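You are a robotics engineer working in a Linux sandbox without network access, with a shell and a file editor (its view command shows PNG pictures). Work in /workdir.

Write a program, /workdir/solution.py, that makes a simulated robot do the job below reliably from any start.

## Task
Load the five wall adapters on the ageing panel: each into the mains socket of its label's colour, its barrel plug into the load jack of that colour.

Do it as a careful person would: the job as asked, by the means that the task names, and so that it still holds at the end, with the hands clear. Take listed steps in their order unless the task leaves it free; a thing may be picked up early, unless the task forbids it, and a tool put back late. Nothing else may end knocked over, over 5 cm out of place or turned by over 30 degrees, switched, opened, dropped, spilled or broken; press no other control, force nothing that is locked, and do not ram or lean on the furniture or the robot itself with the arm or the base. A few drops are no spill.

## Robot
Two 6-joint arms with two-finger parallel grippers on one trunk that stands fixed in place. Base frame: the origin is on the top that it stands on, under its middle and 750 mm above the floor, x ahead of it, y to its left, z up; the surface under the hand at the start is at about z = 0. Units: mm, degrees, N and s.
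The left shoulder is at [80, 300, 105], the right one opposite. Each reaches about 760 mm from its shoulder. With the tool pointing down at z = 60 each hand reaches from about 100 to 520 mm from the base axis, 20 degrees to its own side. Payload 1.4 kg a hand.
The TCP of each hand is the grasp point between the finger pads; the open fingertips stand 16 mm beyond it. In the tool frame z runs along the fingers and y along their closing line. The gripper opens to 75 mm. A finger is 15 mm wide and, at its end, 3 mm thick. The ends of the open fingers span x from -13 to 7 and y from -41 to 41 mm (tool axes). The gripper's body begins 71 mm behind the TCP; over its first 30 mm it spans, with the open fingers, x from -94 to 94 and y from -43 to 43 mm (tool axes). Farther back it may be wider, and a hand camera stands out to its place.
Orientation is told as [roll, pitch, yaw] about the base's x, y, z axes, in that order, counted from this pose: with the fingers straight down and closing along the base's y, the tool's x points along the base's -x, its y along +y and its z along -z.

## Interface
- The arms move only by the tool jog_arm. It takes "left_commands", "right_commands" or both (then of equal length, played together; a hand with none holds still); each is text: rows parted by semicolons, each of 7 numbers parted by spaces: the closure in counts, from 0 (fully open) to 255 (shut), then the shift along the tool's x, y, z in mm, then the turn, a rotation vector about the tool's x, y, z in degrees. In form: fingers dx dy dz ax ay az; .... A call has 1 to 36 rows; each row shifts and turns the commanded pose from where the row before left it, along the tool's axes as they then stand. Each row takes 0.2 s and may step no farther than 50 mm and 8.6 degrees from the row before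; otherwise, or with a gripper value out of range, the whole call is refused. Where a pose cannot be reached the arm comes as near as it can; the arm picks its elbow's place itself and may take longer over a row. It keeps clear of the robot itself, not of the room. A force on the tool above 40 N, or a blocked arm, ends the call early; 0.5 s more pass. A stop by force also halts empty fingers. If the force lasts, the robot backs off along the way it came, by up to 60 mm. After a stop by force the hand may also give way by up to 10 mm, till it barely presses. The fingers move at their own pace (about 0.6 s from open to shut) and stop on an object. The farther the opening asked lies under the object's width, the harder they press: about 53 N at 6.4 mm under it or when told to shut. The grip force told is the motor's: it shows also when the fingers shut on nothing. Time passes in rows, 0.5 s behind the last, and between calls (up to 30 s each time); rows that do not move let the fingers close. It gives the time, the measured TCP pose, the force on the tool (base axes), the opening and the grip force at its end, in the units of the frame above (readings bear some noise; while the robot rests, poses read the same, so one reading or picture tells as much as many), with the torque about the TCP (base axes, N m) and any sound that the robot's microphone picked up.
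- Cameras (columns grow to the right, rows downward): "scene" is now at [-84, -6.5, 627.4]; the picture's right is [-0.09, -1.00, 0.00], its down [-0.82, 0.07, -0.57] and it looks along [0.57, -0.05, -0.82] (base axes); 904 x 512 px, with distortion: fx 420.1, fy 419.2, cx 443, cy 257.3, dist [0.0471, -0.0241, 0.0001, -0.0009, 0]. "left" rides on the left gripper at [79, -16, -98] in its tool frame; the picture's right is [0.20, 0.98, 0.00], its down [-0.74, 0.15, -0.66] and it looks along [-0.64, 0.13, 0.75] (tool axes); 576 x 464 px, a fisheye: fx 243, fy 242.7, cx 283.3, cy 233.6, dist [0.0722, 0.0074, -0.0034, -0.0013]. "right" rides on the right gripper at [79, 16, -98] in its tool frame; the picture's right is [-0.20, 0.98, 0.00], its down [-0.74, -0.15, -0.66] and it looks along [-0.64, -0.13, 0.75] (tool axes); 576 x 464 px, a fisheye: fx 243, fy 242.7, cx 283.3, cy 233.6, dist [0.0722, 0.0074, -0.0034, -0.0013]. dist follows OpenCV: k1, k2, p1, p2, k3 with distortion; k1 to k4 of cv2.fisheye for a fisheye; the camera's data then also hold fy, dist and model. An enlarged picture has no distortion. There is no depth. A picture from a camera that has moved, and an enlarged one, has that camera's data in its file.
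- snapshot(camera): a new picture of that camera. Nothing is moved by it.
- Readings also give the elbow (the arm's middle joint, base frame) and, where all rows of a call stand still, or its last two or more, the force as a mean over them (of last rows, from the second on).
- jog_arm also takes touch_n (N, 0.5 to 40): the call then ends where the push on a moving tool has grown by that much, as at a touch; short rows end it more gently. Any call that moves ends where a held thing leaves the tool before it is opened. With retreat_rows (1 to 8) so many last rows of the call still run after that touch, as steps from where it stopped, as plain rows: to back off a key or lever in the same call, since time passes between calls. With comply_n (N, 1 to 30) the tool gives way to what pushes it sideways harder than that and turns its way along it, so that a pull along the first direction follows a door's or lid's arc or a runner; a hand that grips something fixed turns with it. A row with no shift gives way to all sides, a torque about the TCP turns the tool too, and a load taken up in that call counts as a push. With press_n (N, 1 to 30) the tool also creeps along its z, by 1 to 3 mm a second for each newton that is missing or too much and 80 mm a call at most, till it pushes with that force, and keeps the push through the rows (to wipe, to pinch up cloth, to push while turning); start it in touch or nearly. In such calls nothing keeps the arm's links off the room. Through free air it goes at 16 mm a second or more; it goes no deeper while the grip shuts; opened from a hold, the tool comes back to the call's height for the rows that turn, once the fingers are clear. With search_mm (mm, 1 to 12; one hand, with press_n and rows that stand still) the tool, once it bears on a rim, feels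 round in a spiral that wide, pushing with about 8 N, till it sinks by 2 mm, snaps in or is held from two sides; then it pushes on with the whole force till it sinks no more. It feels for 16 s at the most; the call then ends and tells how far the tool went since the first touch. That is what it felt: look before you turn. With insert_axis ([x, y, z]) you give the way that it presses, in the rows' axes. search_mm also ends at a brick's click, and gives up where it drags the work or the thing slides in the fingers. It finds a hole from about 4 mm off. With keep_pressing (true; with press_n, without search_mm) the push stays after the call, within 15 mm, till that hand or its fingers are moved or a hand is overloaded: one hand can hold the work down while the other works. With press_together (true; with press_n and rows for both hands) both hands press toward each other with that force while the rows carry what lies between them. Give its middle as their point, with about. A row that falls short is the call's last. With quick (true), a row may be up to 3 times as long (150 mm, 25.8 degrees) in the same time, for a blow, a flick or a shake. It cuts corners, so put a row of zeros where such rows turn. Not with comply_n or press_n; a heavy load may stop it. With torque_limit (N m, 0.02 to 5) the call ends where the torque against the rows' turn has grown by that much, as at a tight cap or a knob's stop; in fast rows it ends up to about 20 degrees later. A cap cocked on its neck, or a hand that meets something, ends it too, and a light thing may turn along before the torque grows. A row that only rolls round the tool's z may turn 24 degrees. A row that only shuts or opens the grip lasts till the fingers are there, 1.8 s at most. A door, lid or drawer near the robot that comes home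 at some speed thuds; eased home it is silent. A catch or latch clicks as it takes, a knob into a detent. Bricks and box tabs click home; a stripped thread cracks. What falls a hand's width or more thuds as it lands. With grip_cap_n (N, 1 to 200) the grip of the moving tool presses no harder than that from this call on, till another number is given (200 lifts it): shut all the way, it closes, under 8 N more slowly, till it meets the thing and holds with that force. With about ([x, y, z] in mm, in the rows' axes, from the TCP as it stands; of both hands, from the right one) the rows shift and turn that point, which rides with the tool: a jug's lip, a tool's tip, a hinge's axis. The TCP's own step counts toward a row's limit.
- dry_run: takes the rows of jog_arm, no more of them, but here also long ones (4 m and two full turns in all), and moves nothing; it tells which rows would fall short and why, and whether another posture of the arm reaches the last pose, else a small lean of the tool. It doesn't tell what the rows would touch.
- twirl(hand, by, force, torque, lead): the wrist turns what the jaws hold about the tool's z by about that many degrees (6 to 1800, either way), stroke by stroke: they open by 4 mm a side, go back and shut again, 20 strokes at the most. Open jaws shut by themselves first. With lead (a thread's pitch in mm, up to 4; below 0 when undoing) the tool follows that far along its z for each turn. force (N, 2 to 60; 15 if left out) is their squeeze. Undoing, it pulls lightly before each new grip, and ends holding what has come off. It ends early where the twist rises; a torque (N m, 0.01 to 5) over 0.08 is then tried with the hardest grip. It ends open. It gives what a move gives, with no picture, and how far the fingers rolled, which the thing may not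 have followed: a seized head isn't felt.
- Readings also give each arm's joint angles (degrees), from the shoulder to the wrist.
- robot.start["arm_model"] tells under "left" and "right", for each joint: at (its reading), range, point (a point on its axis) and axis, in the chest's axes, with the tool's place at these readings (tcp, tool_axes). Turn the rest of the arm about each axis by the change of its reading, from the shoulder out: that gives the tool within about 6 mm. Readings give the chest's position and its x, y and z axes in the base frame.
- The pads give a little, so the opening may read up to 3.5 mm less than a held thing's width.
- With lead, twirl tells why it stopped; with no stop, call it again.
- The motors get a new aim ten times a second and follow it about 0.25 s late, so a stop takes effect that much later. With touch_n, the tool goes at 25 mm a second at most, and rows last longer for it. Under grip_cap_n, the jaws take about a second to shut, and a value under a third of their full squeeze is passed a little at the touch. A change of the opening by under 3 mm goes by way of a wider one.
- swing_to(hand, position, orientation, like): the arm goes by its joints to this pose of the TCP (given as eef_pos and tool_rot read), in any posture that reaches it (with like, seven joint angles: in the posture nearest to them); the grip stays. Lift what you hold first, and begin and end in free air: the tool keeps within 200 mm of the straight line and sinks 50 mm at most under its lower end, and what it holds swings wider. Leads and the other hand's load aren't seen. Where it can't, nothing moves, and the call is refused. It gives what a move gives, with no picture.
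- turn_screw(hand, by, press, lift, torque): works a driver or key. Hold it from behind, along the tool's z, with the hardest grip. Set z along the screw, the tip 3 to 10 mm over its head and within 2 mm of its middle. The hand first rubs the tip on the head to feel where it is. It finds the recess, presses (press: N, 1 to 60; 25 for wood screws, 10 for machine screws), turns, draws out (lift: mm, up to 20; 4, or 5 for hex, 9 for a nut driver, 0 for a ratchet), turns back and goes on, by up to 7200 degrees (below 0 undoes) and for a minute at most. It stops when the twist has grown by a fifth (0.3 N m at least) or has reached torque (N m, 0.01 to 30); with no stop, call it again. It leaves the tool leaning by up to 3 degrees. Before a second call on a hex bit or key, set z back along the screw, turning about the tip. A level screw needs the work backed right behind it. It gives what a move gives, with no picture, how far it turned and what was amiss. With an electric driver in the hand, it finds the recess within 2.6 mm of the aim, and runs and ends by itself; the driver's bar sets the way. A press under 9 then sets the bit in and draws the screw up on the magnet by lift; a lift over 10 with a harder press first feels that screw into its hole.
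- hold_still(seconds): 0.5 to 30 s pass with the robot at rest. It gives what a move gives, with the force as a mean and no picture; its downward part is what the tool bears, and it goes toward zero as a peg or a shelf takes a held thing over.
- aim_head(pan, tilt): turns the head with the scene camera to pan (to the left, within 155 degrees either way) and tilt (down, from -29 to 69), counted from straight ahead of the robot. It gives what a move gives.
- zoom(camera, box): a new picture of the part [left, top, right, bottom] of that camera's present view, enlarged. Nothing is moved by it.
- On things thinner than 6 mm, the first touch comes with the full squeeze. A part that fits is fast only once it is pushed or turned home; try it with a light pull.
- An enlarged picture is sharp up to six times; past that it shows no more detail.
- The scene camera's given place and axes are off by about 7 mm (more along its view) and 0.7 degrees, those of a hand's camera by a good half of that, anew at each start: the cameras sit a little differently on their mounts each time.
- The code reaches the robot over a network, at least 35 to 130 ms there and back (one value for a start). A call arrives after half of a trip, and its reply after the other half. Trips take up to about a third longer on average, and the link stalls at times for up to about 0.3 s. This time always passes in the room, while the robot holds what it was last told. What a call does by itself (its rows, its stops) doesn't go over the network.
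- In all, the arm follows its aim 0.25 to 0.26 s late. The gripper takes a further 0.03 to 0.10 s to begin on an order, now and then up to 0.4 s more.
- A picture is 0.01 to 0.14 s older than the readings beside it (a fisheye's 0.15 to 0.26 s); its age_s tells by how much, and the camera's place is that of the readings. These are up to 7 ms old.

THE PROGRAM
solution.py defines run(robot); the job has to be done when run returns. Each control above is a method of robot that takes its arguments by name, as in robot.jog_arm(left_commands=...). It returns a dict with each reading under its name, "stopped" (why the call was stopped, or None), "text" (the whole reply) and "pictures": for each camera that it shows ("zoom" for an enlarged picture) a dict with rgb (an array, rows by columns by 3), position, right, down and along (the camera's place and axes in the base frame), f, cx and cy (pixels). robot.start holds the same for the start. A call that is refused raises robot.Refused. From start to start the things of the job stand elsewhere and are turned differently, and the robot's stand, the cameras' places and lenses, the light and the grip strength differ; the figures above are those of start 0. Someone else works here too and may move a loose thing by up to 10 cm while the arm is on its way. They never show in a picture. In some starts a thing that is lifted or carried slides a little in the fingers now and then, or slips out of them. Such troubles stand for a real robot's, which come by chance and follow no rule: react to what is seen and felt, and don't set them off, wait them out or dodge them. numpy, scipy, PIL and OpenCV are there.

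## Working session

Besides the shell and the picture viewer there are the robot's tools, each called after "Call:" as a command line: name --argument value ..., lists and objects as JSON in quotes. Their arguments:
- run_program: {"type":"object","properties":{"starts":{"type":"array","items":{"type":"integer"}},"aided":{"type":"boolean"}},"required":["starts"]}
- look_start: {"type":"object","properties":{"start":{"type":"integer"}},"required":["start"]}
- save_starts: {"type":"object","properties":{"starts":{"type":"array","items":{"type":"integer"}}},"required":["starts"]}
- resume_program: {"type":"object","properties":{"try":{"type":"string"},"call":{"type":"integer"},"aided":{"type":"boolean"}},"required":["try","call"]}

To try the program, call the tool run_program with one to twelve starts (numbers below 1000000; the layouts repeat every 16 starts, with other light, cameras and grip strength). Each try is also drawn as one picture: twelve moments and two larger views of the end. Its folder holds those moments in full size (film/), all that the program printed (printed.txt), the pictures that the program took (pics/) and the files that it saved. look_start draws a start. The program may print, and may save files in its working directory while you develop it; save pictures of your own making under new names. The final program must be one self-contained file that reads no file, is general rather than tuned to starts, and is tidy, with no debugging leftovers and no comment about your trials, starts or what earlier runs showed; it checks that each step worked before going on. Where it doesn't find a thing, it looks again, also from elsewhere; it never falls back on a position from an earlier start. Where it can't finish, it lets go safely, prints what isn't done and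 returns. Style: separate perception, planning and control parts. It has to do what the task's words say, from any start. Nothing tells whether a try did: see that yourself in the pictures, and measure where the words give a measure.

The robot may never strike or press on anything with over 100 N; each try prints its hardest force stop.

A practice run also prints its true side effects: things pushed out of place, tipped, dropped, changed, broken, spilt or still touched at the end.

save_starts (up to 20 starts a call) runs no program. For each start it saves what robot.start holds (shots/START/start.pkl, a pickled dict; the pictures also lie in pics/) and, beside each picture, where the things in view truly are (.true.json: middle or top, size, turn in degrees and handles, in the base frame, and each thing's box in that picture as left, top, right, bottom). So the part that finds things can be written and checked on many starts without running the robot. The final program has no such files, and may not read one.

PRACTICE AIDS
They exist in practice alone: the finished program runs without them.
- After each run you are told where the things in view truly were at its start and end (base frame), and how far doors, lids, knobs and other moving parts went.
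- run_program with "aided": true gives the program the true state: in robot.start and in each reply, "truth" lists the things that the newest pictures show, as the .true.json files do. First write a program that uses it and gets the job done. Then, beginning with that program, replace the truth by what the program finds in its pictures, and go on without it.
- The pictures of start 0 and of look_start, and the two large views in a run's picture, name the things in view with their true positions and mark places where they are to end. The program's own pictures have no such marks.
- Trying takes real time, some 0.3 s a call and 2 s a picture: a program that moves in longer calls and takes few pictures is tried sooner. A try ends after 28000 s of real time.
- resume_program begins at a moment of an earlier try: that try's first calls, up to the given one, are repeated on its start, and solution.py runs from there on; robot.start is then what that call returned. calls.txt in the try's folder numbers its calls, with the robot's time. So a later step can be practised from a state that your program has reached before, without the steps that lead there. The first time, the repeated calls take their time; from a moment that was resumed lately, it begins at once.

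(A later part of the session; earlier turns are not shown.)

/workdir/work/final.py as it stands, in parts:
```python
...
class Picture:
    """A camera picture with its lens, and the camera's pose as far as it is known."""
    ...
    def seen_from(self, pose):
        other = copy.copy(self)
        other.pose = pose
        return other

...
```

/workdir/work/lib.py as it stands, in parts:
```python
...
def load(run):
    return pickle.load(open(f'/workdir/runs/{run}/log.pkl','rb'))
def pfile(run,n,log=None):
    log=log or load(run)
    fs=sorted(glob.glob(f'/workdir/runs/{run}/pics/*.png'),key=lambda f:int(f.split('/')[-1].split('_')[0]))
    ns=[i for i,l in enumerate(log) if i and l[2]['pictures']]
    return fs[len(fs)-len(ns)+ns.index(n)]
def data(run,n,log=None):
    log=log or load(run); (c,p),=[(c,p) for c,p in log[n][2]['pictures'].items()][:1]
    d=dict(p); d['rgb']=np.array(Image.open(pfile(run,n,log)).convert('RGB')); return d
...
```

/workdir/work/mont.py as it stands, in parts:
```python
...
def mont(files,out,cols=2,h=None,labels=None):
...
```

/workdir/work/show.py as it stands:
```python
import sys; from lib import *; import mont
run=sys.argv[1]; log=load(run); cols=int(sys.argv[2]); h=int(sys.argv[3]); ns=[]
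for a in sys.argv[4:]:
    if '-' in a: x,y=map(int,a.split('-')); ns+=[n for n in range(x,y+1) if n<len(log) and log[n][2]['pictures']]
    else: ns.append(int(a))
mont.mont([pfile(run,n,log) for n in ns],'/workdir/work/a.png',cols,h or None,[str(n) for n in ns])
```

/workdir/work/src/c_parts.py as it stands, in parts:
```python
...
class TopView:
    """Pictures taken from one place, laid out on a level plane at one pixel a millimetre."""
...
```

```bash
cd /workdir; for r in runs/011_*; do echo $r; grep 'MOVE\|GAP\|PRINT\|TEXT\|anchor\|REFUSED' $r/trace.txt | cut -c1-170; done
```

```text
runs/011_start0
[7] anchor [-0. -0.3 0. 0.1 0. 0.1]
[20] anchor [-0. 0.2 0. 0. 0. -0.1]
[36] MOVE red adapter left True [-95. 128.8] 14.0 -> [-32. 250.] 0.0 grip [-8.12 0. 10.67] [0. -30. 0.] 52.0
[65] GAP 13.39
[66] TEXT ['heard: snap']
[68] GAP 0.23 24 True [-0.23 0.26 -0.28 0.01 -0.94 0.06]
[72] SEEN GAP 0.19133087130052928
[78] MOVE red barrel plug left True [-71.36 80.02] -34.0 -> [-17.3 198. ] 0.0 grip [-6.12 0. 12.47] [0. -30. 0.] 27.0
[116] GAP 5.67
[117] TEXT ['heard: snap']
[119] GAP -0.44 13 True [0.44 0.14 0.2 -0. -0.27 -0.37]
[123] SEEN GAP -0.5978517957995351
[129] MOVE yellow adapter left True [-135.5 283.3] 12.0 -> [-32. 136.] 0.0 grip [-6.66 0. 10.79] [0. -25. 0.] 52.0
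[161] GAP 61.36
[176] GAP 60.46
[189] TEXT ['stopped in row 13 (left hand): the arm was blocked; the commanded pose is now the measured one']
[189] PRINT Setback: the left arm was held up: stopped in row 13 (left hand): the arm was blocked; the commanded pose is now the measured one
[197] anchor [6.25 5.44 4.84 -1.14 1.51 -0.48]
[202] MOVE yellow adapter left True [-98.7 212.5] 8.0 -> [-32. 136.] 0.0 grip [-8.12 0. 10.67] [0. -30. 0.] 52.0
[206] PRINT Setback: the yellow adapter isn't where it was seen
[214] MOVE yellow adapter left True [-98.8 212.5] 8.0 -> [-32. 136.] 0.0 grip [-8.12 0. 10.67] [0. -30. 0.] 52.0
[218] PRINT Setback: the yellow adapter isn't where it was seen
[226] MOVE yellow adapter left True [-98.7 212.5] 8.0 -> [-32. 136.] 0.0 grip [-8.12 0. 10.67] [0. -30. 0.] 52.0
[230] PRINT Setback: the yellow adapter isn't where it was seen
[238] MOVE yellow adapter left True [-98.7 212.5] 8.0 -> [-32. 136.] 0.0 grip [-8.12 0. 10.67] [0. -30. 0.] 52.0
[242] PRINT Setback: the yellow adapter isn't where it was seen
[250] MOVE yellow adapter left True [-98.7 212.5] 8.0 -> [-32. 136.] 0.0 grip [-8.12 0. 10.67] [0. -30. 0.] 52.0
[254] PRINT Setback: the yellow adapter isn't where it was seen
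[262] MOVE yellow adapter left True [-98.7 212.5] 8.0 -> [-32. 136.] 0.0 grip [-8.12 0. 10.67] [0. -30. 0.] 52.0
[266] PRINT Setback: the yellow adapter isn't where it was seen
[274] MOVE yellow adapter left True [-98.7 212.5] 8.0 -> [-32. 136.] 0.0 grip [-8.12 0. 10.67] [0. -30. 0.] 52.0
[278] PRINT Setback: the yellow adapter isn't where it was seen
[286] MOVE yellow adapter left True [-98.7 212.5] 8.0 -> [-32. 136.] 0.0 grip [-8.12 0. 10.67] [0. -30. 0.] 52.0
[303] PRINT Setback: the fingers don't get round the yellow adapter
[311] MOVE yellow adapter left True [-106.3 211. ] 6.0 -> [-32. 136.] 0.0 grip [-8.12 0. 10.67] [0. -30. 0.] 52.0
[315] PRINT Setback: the yellow adapter isn't where it was seen
[323] MOVE yellow adapter left True [-98.7 212.5] 8.0 -> [-32. 136.] 0.0 grip [-8.12 0. 10.67] [0. -30. 0.] 52.0
[340] PRINT Setback: the fingers don't get round the yellow adapter
[348] MOVE yellow adapter left True [-98.7 212.5] 8.0 -> [-32. 136.] 0.0 grip [-8.12 0. 10.67] [0. -30. 0.] 52.0
[365] PRINT Setback: the fingers don't get round the yellow adapter
[373] MOVE yellow adapter left True [-106.3 211. ] 6.0 -> [-32. 136.] 0.0 grip [-8.12 0. 10.67] [0. -30. 0.] 52.0
[377] PRINT Setback: the yellow adapter isn't where it was seen
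[385] MOVE yellow adapter left True [-106.3 211. ] 6.0 -> [-32. 136.] 0.0 grip [-8.12 0. 10.67] [0. -30. 0.] 52.0
[400] PRINT Setback: the fingers didn't shut cleanly on the yellow adapter
[403] PRINT Not done: ['yellow adapter', 'green adapter', 'blue adapter', 'white adapter', 'yellow barrel plug', 'green barrel plug', 'blue barrel plug', 'white barrel pl
runs/011_start1
[7] anchor [-0.1 -0.3 0. 0. -0.1 0. ]
[20] anchor [-0.1 0.2 -0. -0. -0. -0. ]
[36] MOVE red adapter left True [-130.3 162.8] 14.0 -> [-32. 250.] 0.0 grip [-6.66 0. 10.79] [0. -25. 0.] 52.0
[68] GAP 13.56
[69] TEXT ['heard: snap', 'stopped in row 10 (left hand): the arm was blocked; the commanded pose is now the measured one']
[71] GAP 0.12 24 True [-0.12 0.2 -0.25 0.11 -0.9 0.09]
[75] SEEN GAP 0.14325697595252507
[77] anchor [2.13 -0.57 0.29 0.11 0.59 -0.03]
[82] MOVE red barrel plug left True [-106.84 111.02] -26.0 -> [-17.3 198. ] 0.0 grip [-6.12 0. 12.47] [0. -30. 0.] 27.0
[114] GAP 6.14
[115] TEXT ['heard: snap']
[117] GAP 0.21 13 True [-0.21 0.07 0.24 0.1 0.1 -0.05]
[121] SEEN GAP -0.46390502905498465
[127] MOVE white adapter right True [-108. 35.] 8.0 -> [-32. -206.] 0.0 grip [-6.66 0. 10.79] [0. -25. 0.] 52.0
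[156] GAP 13.19
[157] TEXT ['heard: snap']
[159] GAP 0.24 24 True [-0.24 0.42 0.36 -0.31 -0.28 -0. ]
[163] SEEN GAP -0.10661063771359736
[169] MOVE white barrel plug right True [-83.84 -43.48] 28.0 -> [-17.3 -258. ] 0.0 grip [-6.12 0. 12.47] [0. -30. 0.] 27.0
[198] GAP 5.94
[199] TEXT ['heard: snap']
[201] GAP 0.63 13 True [-0.63 0.17 0.48 -0.16 0.05 -0.19]
[205] SEEN GAP -0.3776225097779964
[211] MOVE yellow adapter left True [-123.5 279.7] -38.0 -> [-32. 136.] 0.0 grip [-5.19 0. 10.79] [0. -20. 0.] 52.0
[243] GAP 13.06
[246] GAP 2.71 24 False [-2.71 0.27 0.83 0.21 0.69 0.09]
[247] TEXT ['stopped in row 10 (left hand): the arm was blocked; the commanded pose is now the measured one']
[249] GAP 2.66 29 False [-2.66 0.4 1.04 -0.05 1.02 0.05]
[250] TEXT ['stopped in row 10 (left hand): the arm was blocked; the commanded pose is now the measured one']
[252] GAP 2.64 34 False [-2.64 0.47 1.06 -0.11 1.05 -0.2 ]
[260] GAP 3.08
[261] TEXT ['heard: snap']
[263] GAP 3.56 24 True [-3.56 0.19 -0.5 0.17 -0.9 0.01]
[264] TEXT ['stopped in row 10 (left hand): the arm was blocked; the commanded pose is now the measured one']
[266] GAP 3.97 29 False [-3.97 0.54 -0.11 -0.05 -0.51 -0.03]
[267] TEXT ['stopped in row 10 (left hand): the arm was blocked; the commanded pose is now the measured one']
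[269] GAP 2.26 34 False [-2.26 0.59 -0.52 -0.02 -0.92 -0.2 ]
[281] TEXT ['heard: pop']
[286] GAP 19.05
[302] GAP 18.91
[315] GAP 13.34
[318] GAP 2.61 24 False [-2.61 0.39 -0.06 -0.13 -0.36 -0.23]
[319] TEXT ['stopped in row 11 (left hand): the arm was blocked; the commanded pose is now the measured one']
[321] GAP 2.51 29 False [-2.51 0.51 0.09 -0.32 -0.22 -0.31]
[322] TEXT ['stopped in row 10 (left hand): the arm was blocked; the commanded pose is now the measured one']
[324] GAP 2.73 34 False [-2.73 0.5 0.26 -0.56 -0.01 -0.41]
[341] GAP 18.03
[342] PRINT Setback: the yellow adapter doesn't go into its socket
[350] anchor [-2.31 3.18 2.09 -0.54 0.05 0.24]
[355] MOVE yellow adapter left True [-130.3 268. ] -38.0 -> [-32. 136.] 0.0 grip [-5.19 0. 10.79] [0. -20. 0.] 52.0
[372] PRINT Setback: the fingers don't get round the yellow adapter
[380] MOVE yellow adapter left True [-130.3 268. ] -38.0 -> [-32. 136.] 0.0 grip [-5.19 0. 10.79] [0. -20. 0.] 52.0
[412] GAP 13.5
[413] TEXT ['heard: snap']
[415] GAP 0.2 24 True [-0.2 -0.06 0.18 0.2 -0.36 0.43]
[419] SEEN GAP 0.08402983266428521
[425] MOVE yellow barrel plug right True [-132.52 208.14] 66.0 -> [-17.3 84. ] 0.0 grip [-7.57 0. 12.23] [0. -35. 0.] 27.0
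[442] PRINT Setback: the fingers don't get round the yellow barrel plug
[450] MOVE yellow barrel plug right True [-132.52 208.14] 66.0 -> [-17.3 84. ] 0.0 grip [-7.57 0. 12.23] [0. -35. 0.] 27.0
[482] GAP 6.44
[483] TEXT ['heard: snap']
[485] GAP 1.01 13 True [-1.01 0.21 0.33 -0.38 -0.07 0.29]
[489] SEEN GAP 0.23234930540584742
[495] MOVE green adapter left True [-107.8 -105. ] -6.0 -> [-32. 22.] 0.0 grip [-8.12 0. 10.67] [0. -30. 0.] 52.0
[530] GAP 13.24
[531] TEXT ['heard: snap']
[533] GAP 0.22 24 True [-0.22 0.27 -0.35 0.06 -0.86 0.2 ]
[537] SEEN GAP 0.37082528375986357
[543] MOVE green barrel plug left True [-99.14 -159.52] -40.0 -> [-17.3 -30. ] 0.0 grip [-6.12 0. 12.47] [0. -30. 0.] 27.0
[581] GAP 5.94
[582] TEXT ['heard: snap']
[584] GAP -0.65 13 True [0.65 0.09 -0.09 -0.1 -0.45 0.03]
[588] SEEN GAP -0.20816918105893834
[594] MOVE blue adapter right True [-99.5 -264. ] 30.0 -> [-32. -92.] 0.0 grip [-6.66 0. 10.79] [0. -25. 0.] 52.0
[638] GAP 20.22
[654] GAP 18.88
[670] GAP 18.98
[680] GAP 18.85
[693] GAP 18.92
[703] GAP 13.7
[704] TEXT ['heard: snap']
[706] GAP 0.21 24 True [-0.21 -0.52 0.48 0.14 0.02 1.13]
[710] SEEN GAP 0.07950187719669799
[716] MOVE blue barrel plug right True [-58.96 -293.48] -56.0 -> [-17.3 -144. ] 0.0 grip [-9.12 0. 12.47] [0. -30. 0.] 19.0
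[748] GAP 5.02
[749] TEXT ['heard: snap']
[751] GAP -1.23 13 True [1.23 0.07 -0.1 0.23 -0.42 0.15]
[755] SEEN GAP -0.7045244629938239
[759] PRINT Not done: []
```

View /workdir/runs/011_start1/film.png

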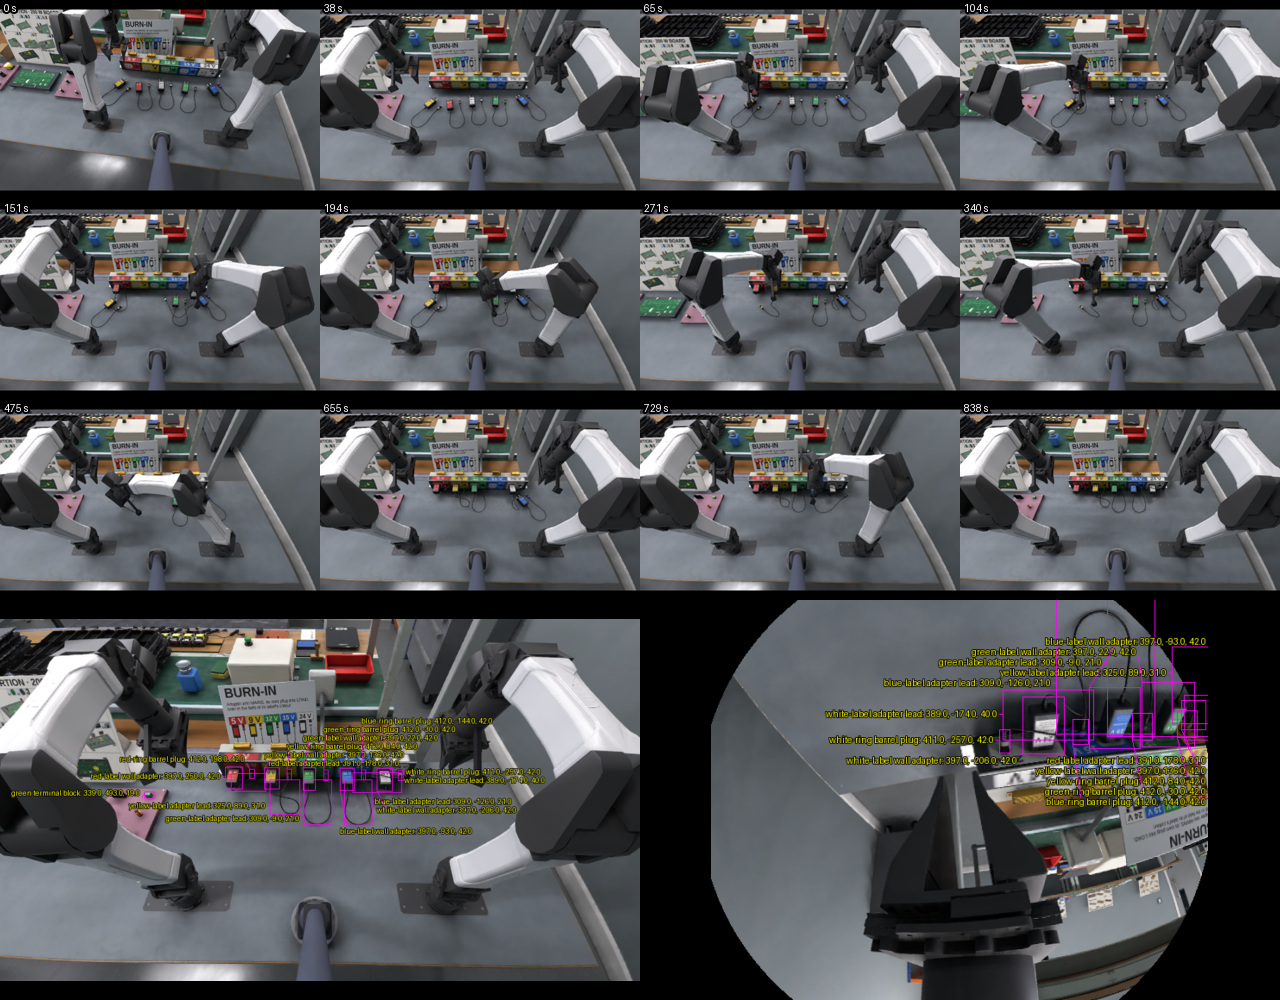

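```bash
cd /workdir/work; python3 show.py 011_start0 4 400 128 143 148 160 188 201 204 206; sed -n '/^\[129\]/,/^\[161\]/p' ../runs/011_start0/trace.txt | grep -v 'fix\|detect\|look' | cut -c1-120
```

```text
[129] MOVE yellow adapter left True [-135.5 283.3] 12.0 -> [-32. 136.] 0.0 grip [-6.66 0. 10.79] [0. -25. 0.] 52.0
[133] measure 1.0 [-133.01 284.58 12.89] [0.04 -0.39 10.83] [2.32 -1.03 -0.11 0.03 -0.39 -1.16]
[135] sag [-0.09 0.04 0.05 0.02 -0.15 0.16]
[137] measure 0.99 [-133.25 284.35 12.33] [-0.14 -0.28 11.08] [-0.28 -0.17 -0.56 -0.17 0.11 0.24]
[137] miss [2.19 -1.39 1.97 -0.38 -0.15 -0.27]
[138] sag [-0.06 0.03 -0.04 0.16 -0.16 0.25]
[140] measure 0.97 [-133.32 284.38 12.11] [-0.11 -0.41 11.11] [-0.06 0.04 -0.22 0.02 -0.13 0.03]
[140] miss [0.25 -0.86 0.6 -0.12 -0.02 0.01]
[141] width 35.5
[143] measure 0.99 [-131.48 283.89 12.85] [-0.35 -0.39 11.15] [0.62 0.61 0.19 -0.1 -0.29 0.16]
[146] measure 1.0 [-93.26 220.63 53.56] [19.49 -0.52 2.97] [0.44 0.07 0.54 -0.01 -5.92 1.01]
[147] sag [-0.66 -0.57 0.56 0.76 0.44 -0.18]
[149] measure 0.99 [-93.08 221.33 53.62] [18.83 -0.13 2.65] [0.76 0.09 0.07 0.2 -6.47 0.85]
[149] tip [-38.14 87.69 11.74 18.83 0.3 2.65]
[150] sag [-1.26 -1.05 0.79 1.36 1.04 -0.42]
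[152] measure 0.99 [-93.12 220.09 56.98] [19.79 4.02 2.25] [0.2 0.03 0.08 0.03 -2.88 0.08]
[152] tip [-38.29 86.08 11.4 19.7 4.37 1.53]
[153] sag [-1.86 -1.45 1.04 1.96 1.64 -0.56]
[155] measure 0.99 [-92.27 219.26 58.63] [20.21 6.45 2.35] [0.08 -0.01 -0.12 0. -0.18 -0.04]
[155] tip [-37.63 85.33 10.9 20.05 6.8 1.19]
[156] sag [-2.39 -1.18 1.25 2.56 2.24 -1.16]
[158] measure 1.0 [-94.19 217.62 53.83] [19.72 8.26 -0.96] [-0.74 0.11 0.33 -0.76 -0.27 -2.29]
[158] tip [-39.73 80.77 4.51 19.76 8.01 -2.37]
[161] measure 0.99 [-93.36 216.26 54.06] [20.37 8.98 1.34] [-0.11 -0.03 0.23 0.04 -0.91 -0.05]Traceback (most recent call last):
  File "/workdir/work/show.py", line 6, in <module>
    mont.mont([pfile(run,n,log) for n in ns],'/workdir/work/a.png',cols,h or None,[str(n) for n in ns])
               ~~~~~^^^^^^^^^^^
  File "/workdir/work/lib.py", line 9, in pfile
    return fs[len(fs)-len(ns)+ns.index(n)]
                              ~~~~~~~~^^^
ValueError: 128 is not in list
```

View /workdir/work/a.png

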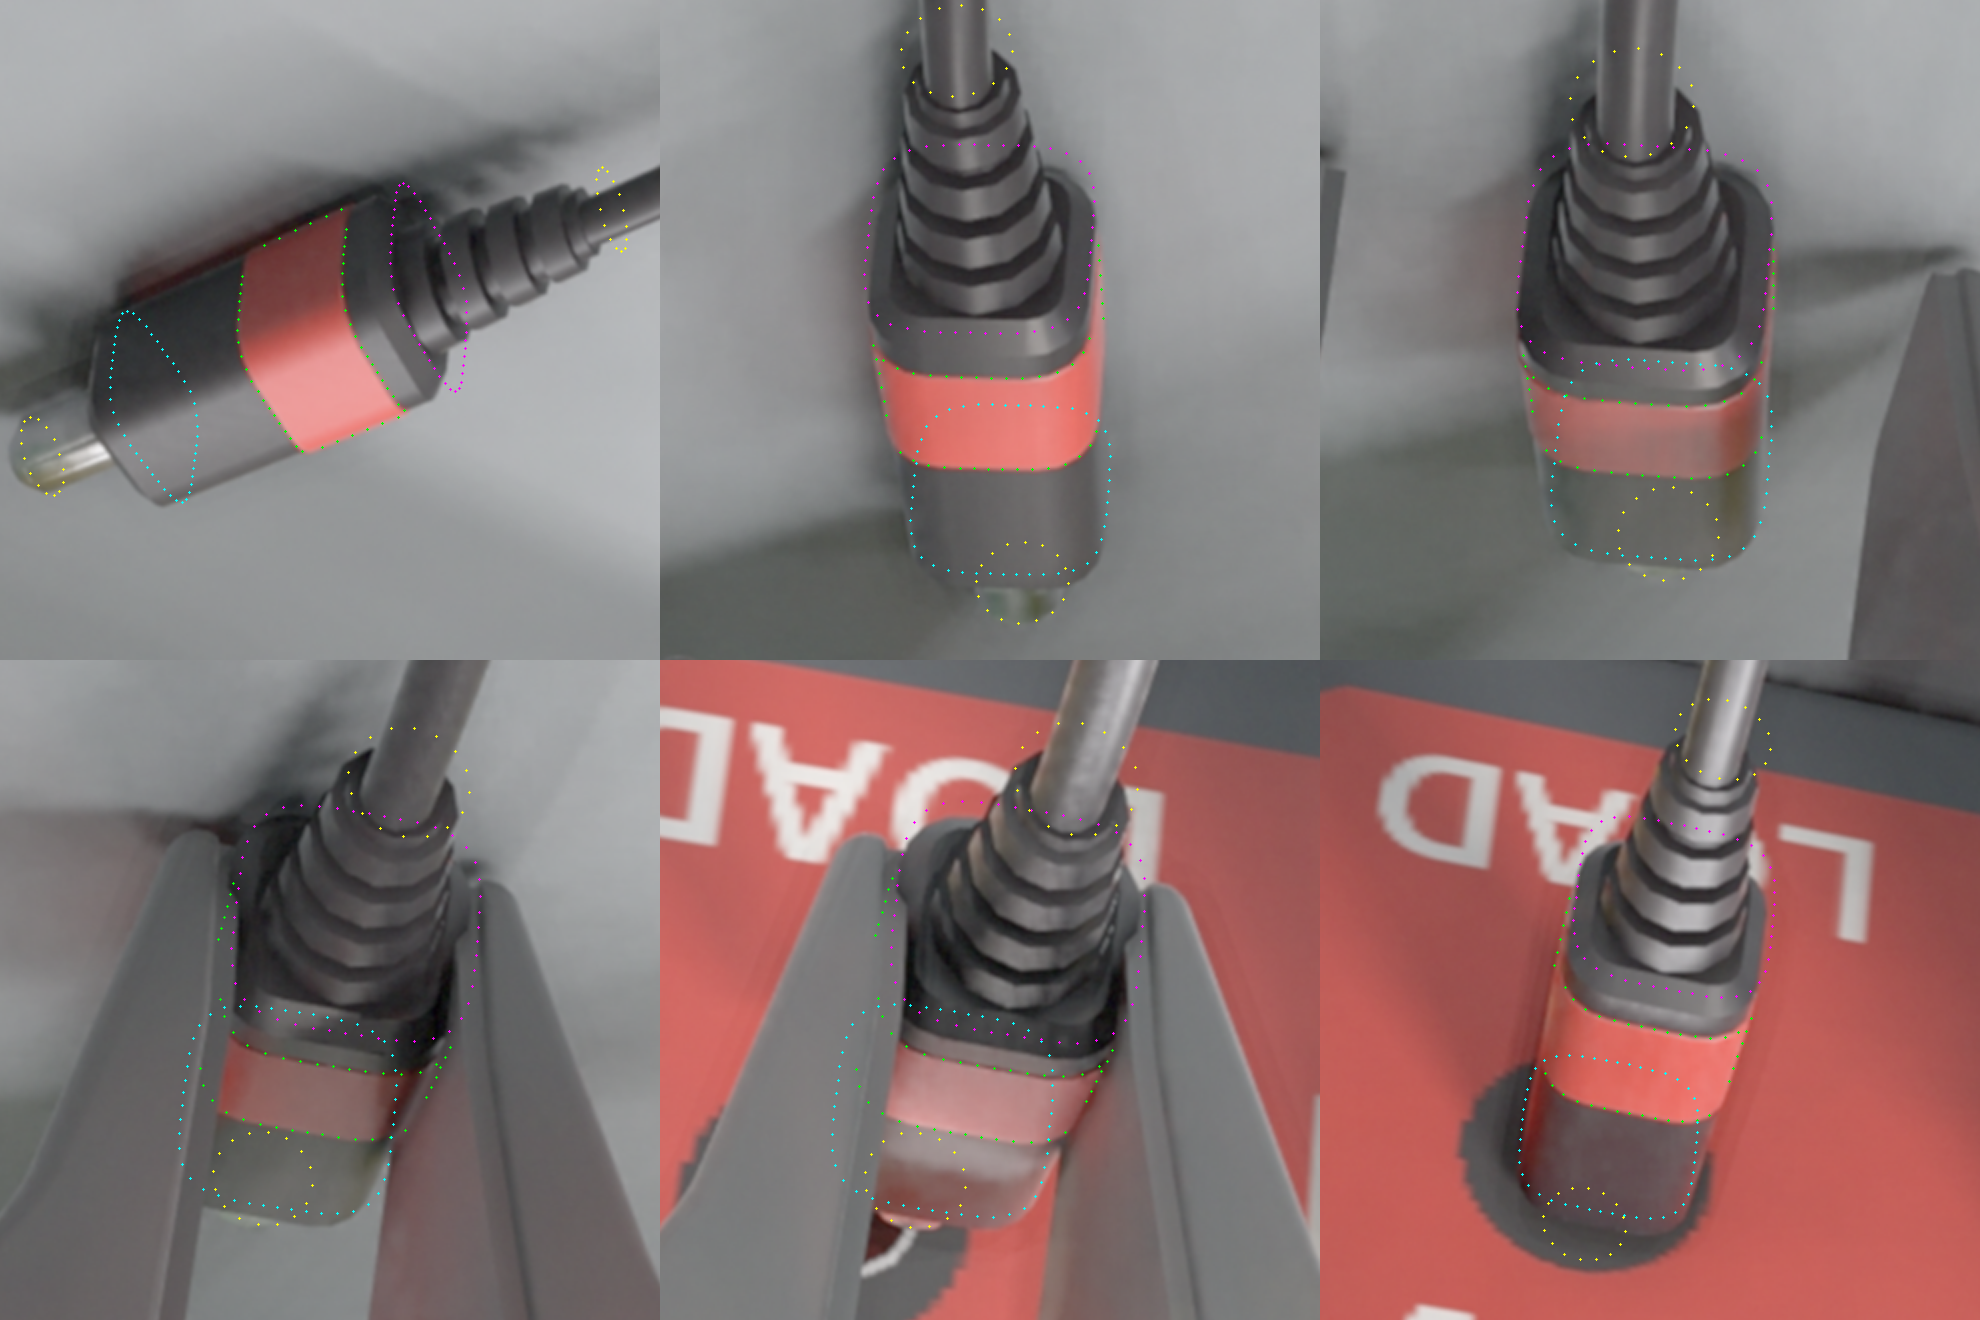

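```bash
cd /workdir/work; cat > show.py <<'E'
import sys,os; from lib import *; import mont
if os.path.exists('a.png'): os.remove('a.png')
run=sys.argv[1]; log=load(run); cols=int(sys.argv[2]); h=int(sys.argv[3]); ns=[]
have=[n for n in range(1,len(log)) if log[n][2]['pictures']]
for a in sys.argv[4:]:
    if '-' in a: x,y=map(int,a.split('-')); ns+=[n for n in have if x<=n<=y]
    else: ns.append(max(n for n in have if n<=int(a)))
def rd(n):
    i=cv2.imread(pfile(run,n,log)); return (255*(i/255)**.7).astype(np.uint8)
mont.mont([rd(n) for n in ns],'/workdir/work/a.png',cols,h or None,[str(n) for n in ns])
E
cat > tops.py <<'E'
# top views of every survey of a run
import sys,os; from lib import *; import mont; from prog import *
if os.path.exists('b.png'): os.remove('b.png')
def tops(run,sel=None,k=.8):
    log=load(run); ims=[];lab=[]
    for n,l in enumerate(log):
        for kept in l[2].get('kept',[]):
            if kept[0]=='survey':
                lab.append((n,kept))
    if sel: lab=[lab[i] for i in sel]
    for n,kept in lab:
        ps=[Picture(data(run,i,log),kept[2]).seen_from(kept[1]) for i in(n-2,n,n-1)]
        v=TopView(ps,(-300,-420),(50,420),20); im=bgr(255*(np.maximum(v.rgb,0)/255)**.7).transpose(1,0,2)[::-1,::-1]
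        ims.append(cv2.resize(np.ascontiguousarray(im),None,fx=k,fy=k,interpolation=cv2.INTER_AREA))
    return ims,[f'{run} {n}' for n,_ in lab]
if __name__=='__main__':
    ims,lab=tops(sys.argv[1],[int(a) for a in sys.argv[2:]],.72); mont.mont(ims,'b.png',3,None,lab)
E
python3 show.py 011_start0 3 400 131 139 142 145 204 206; python3 tops.py 011_start1 0 1 2 3 4 5 7 9 10 11 12 13
```

```text
(no output)
```

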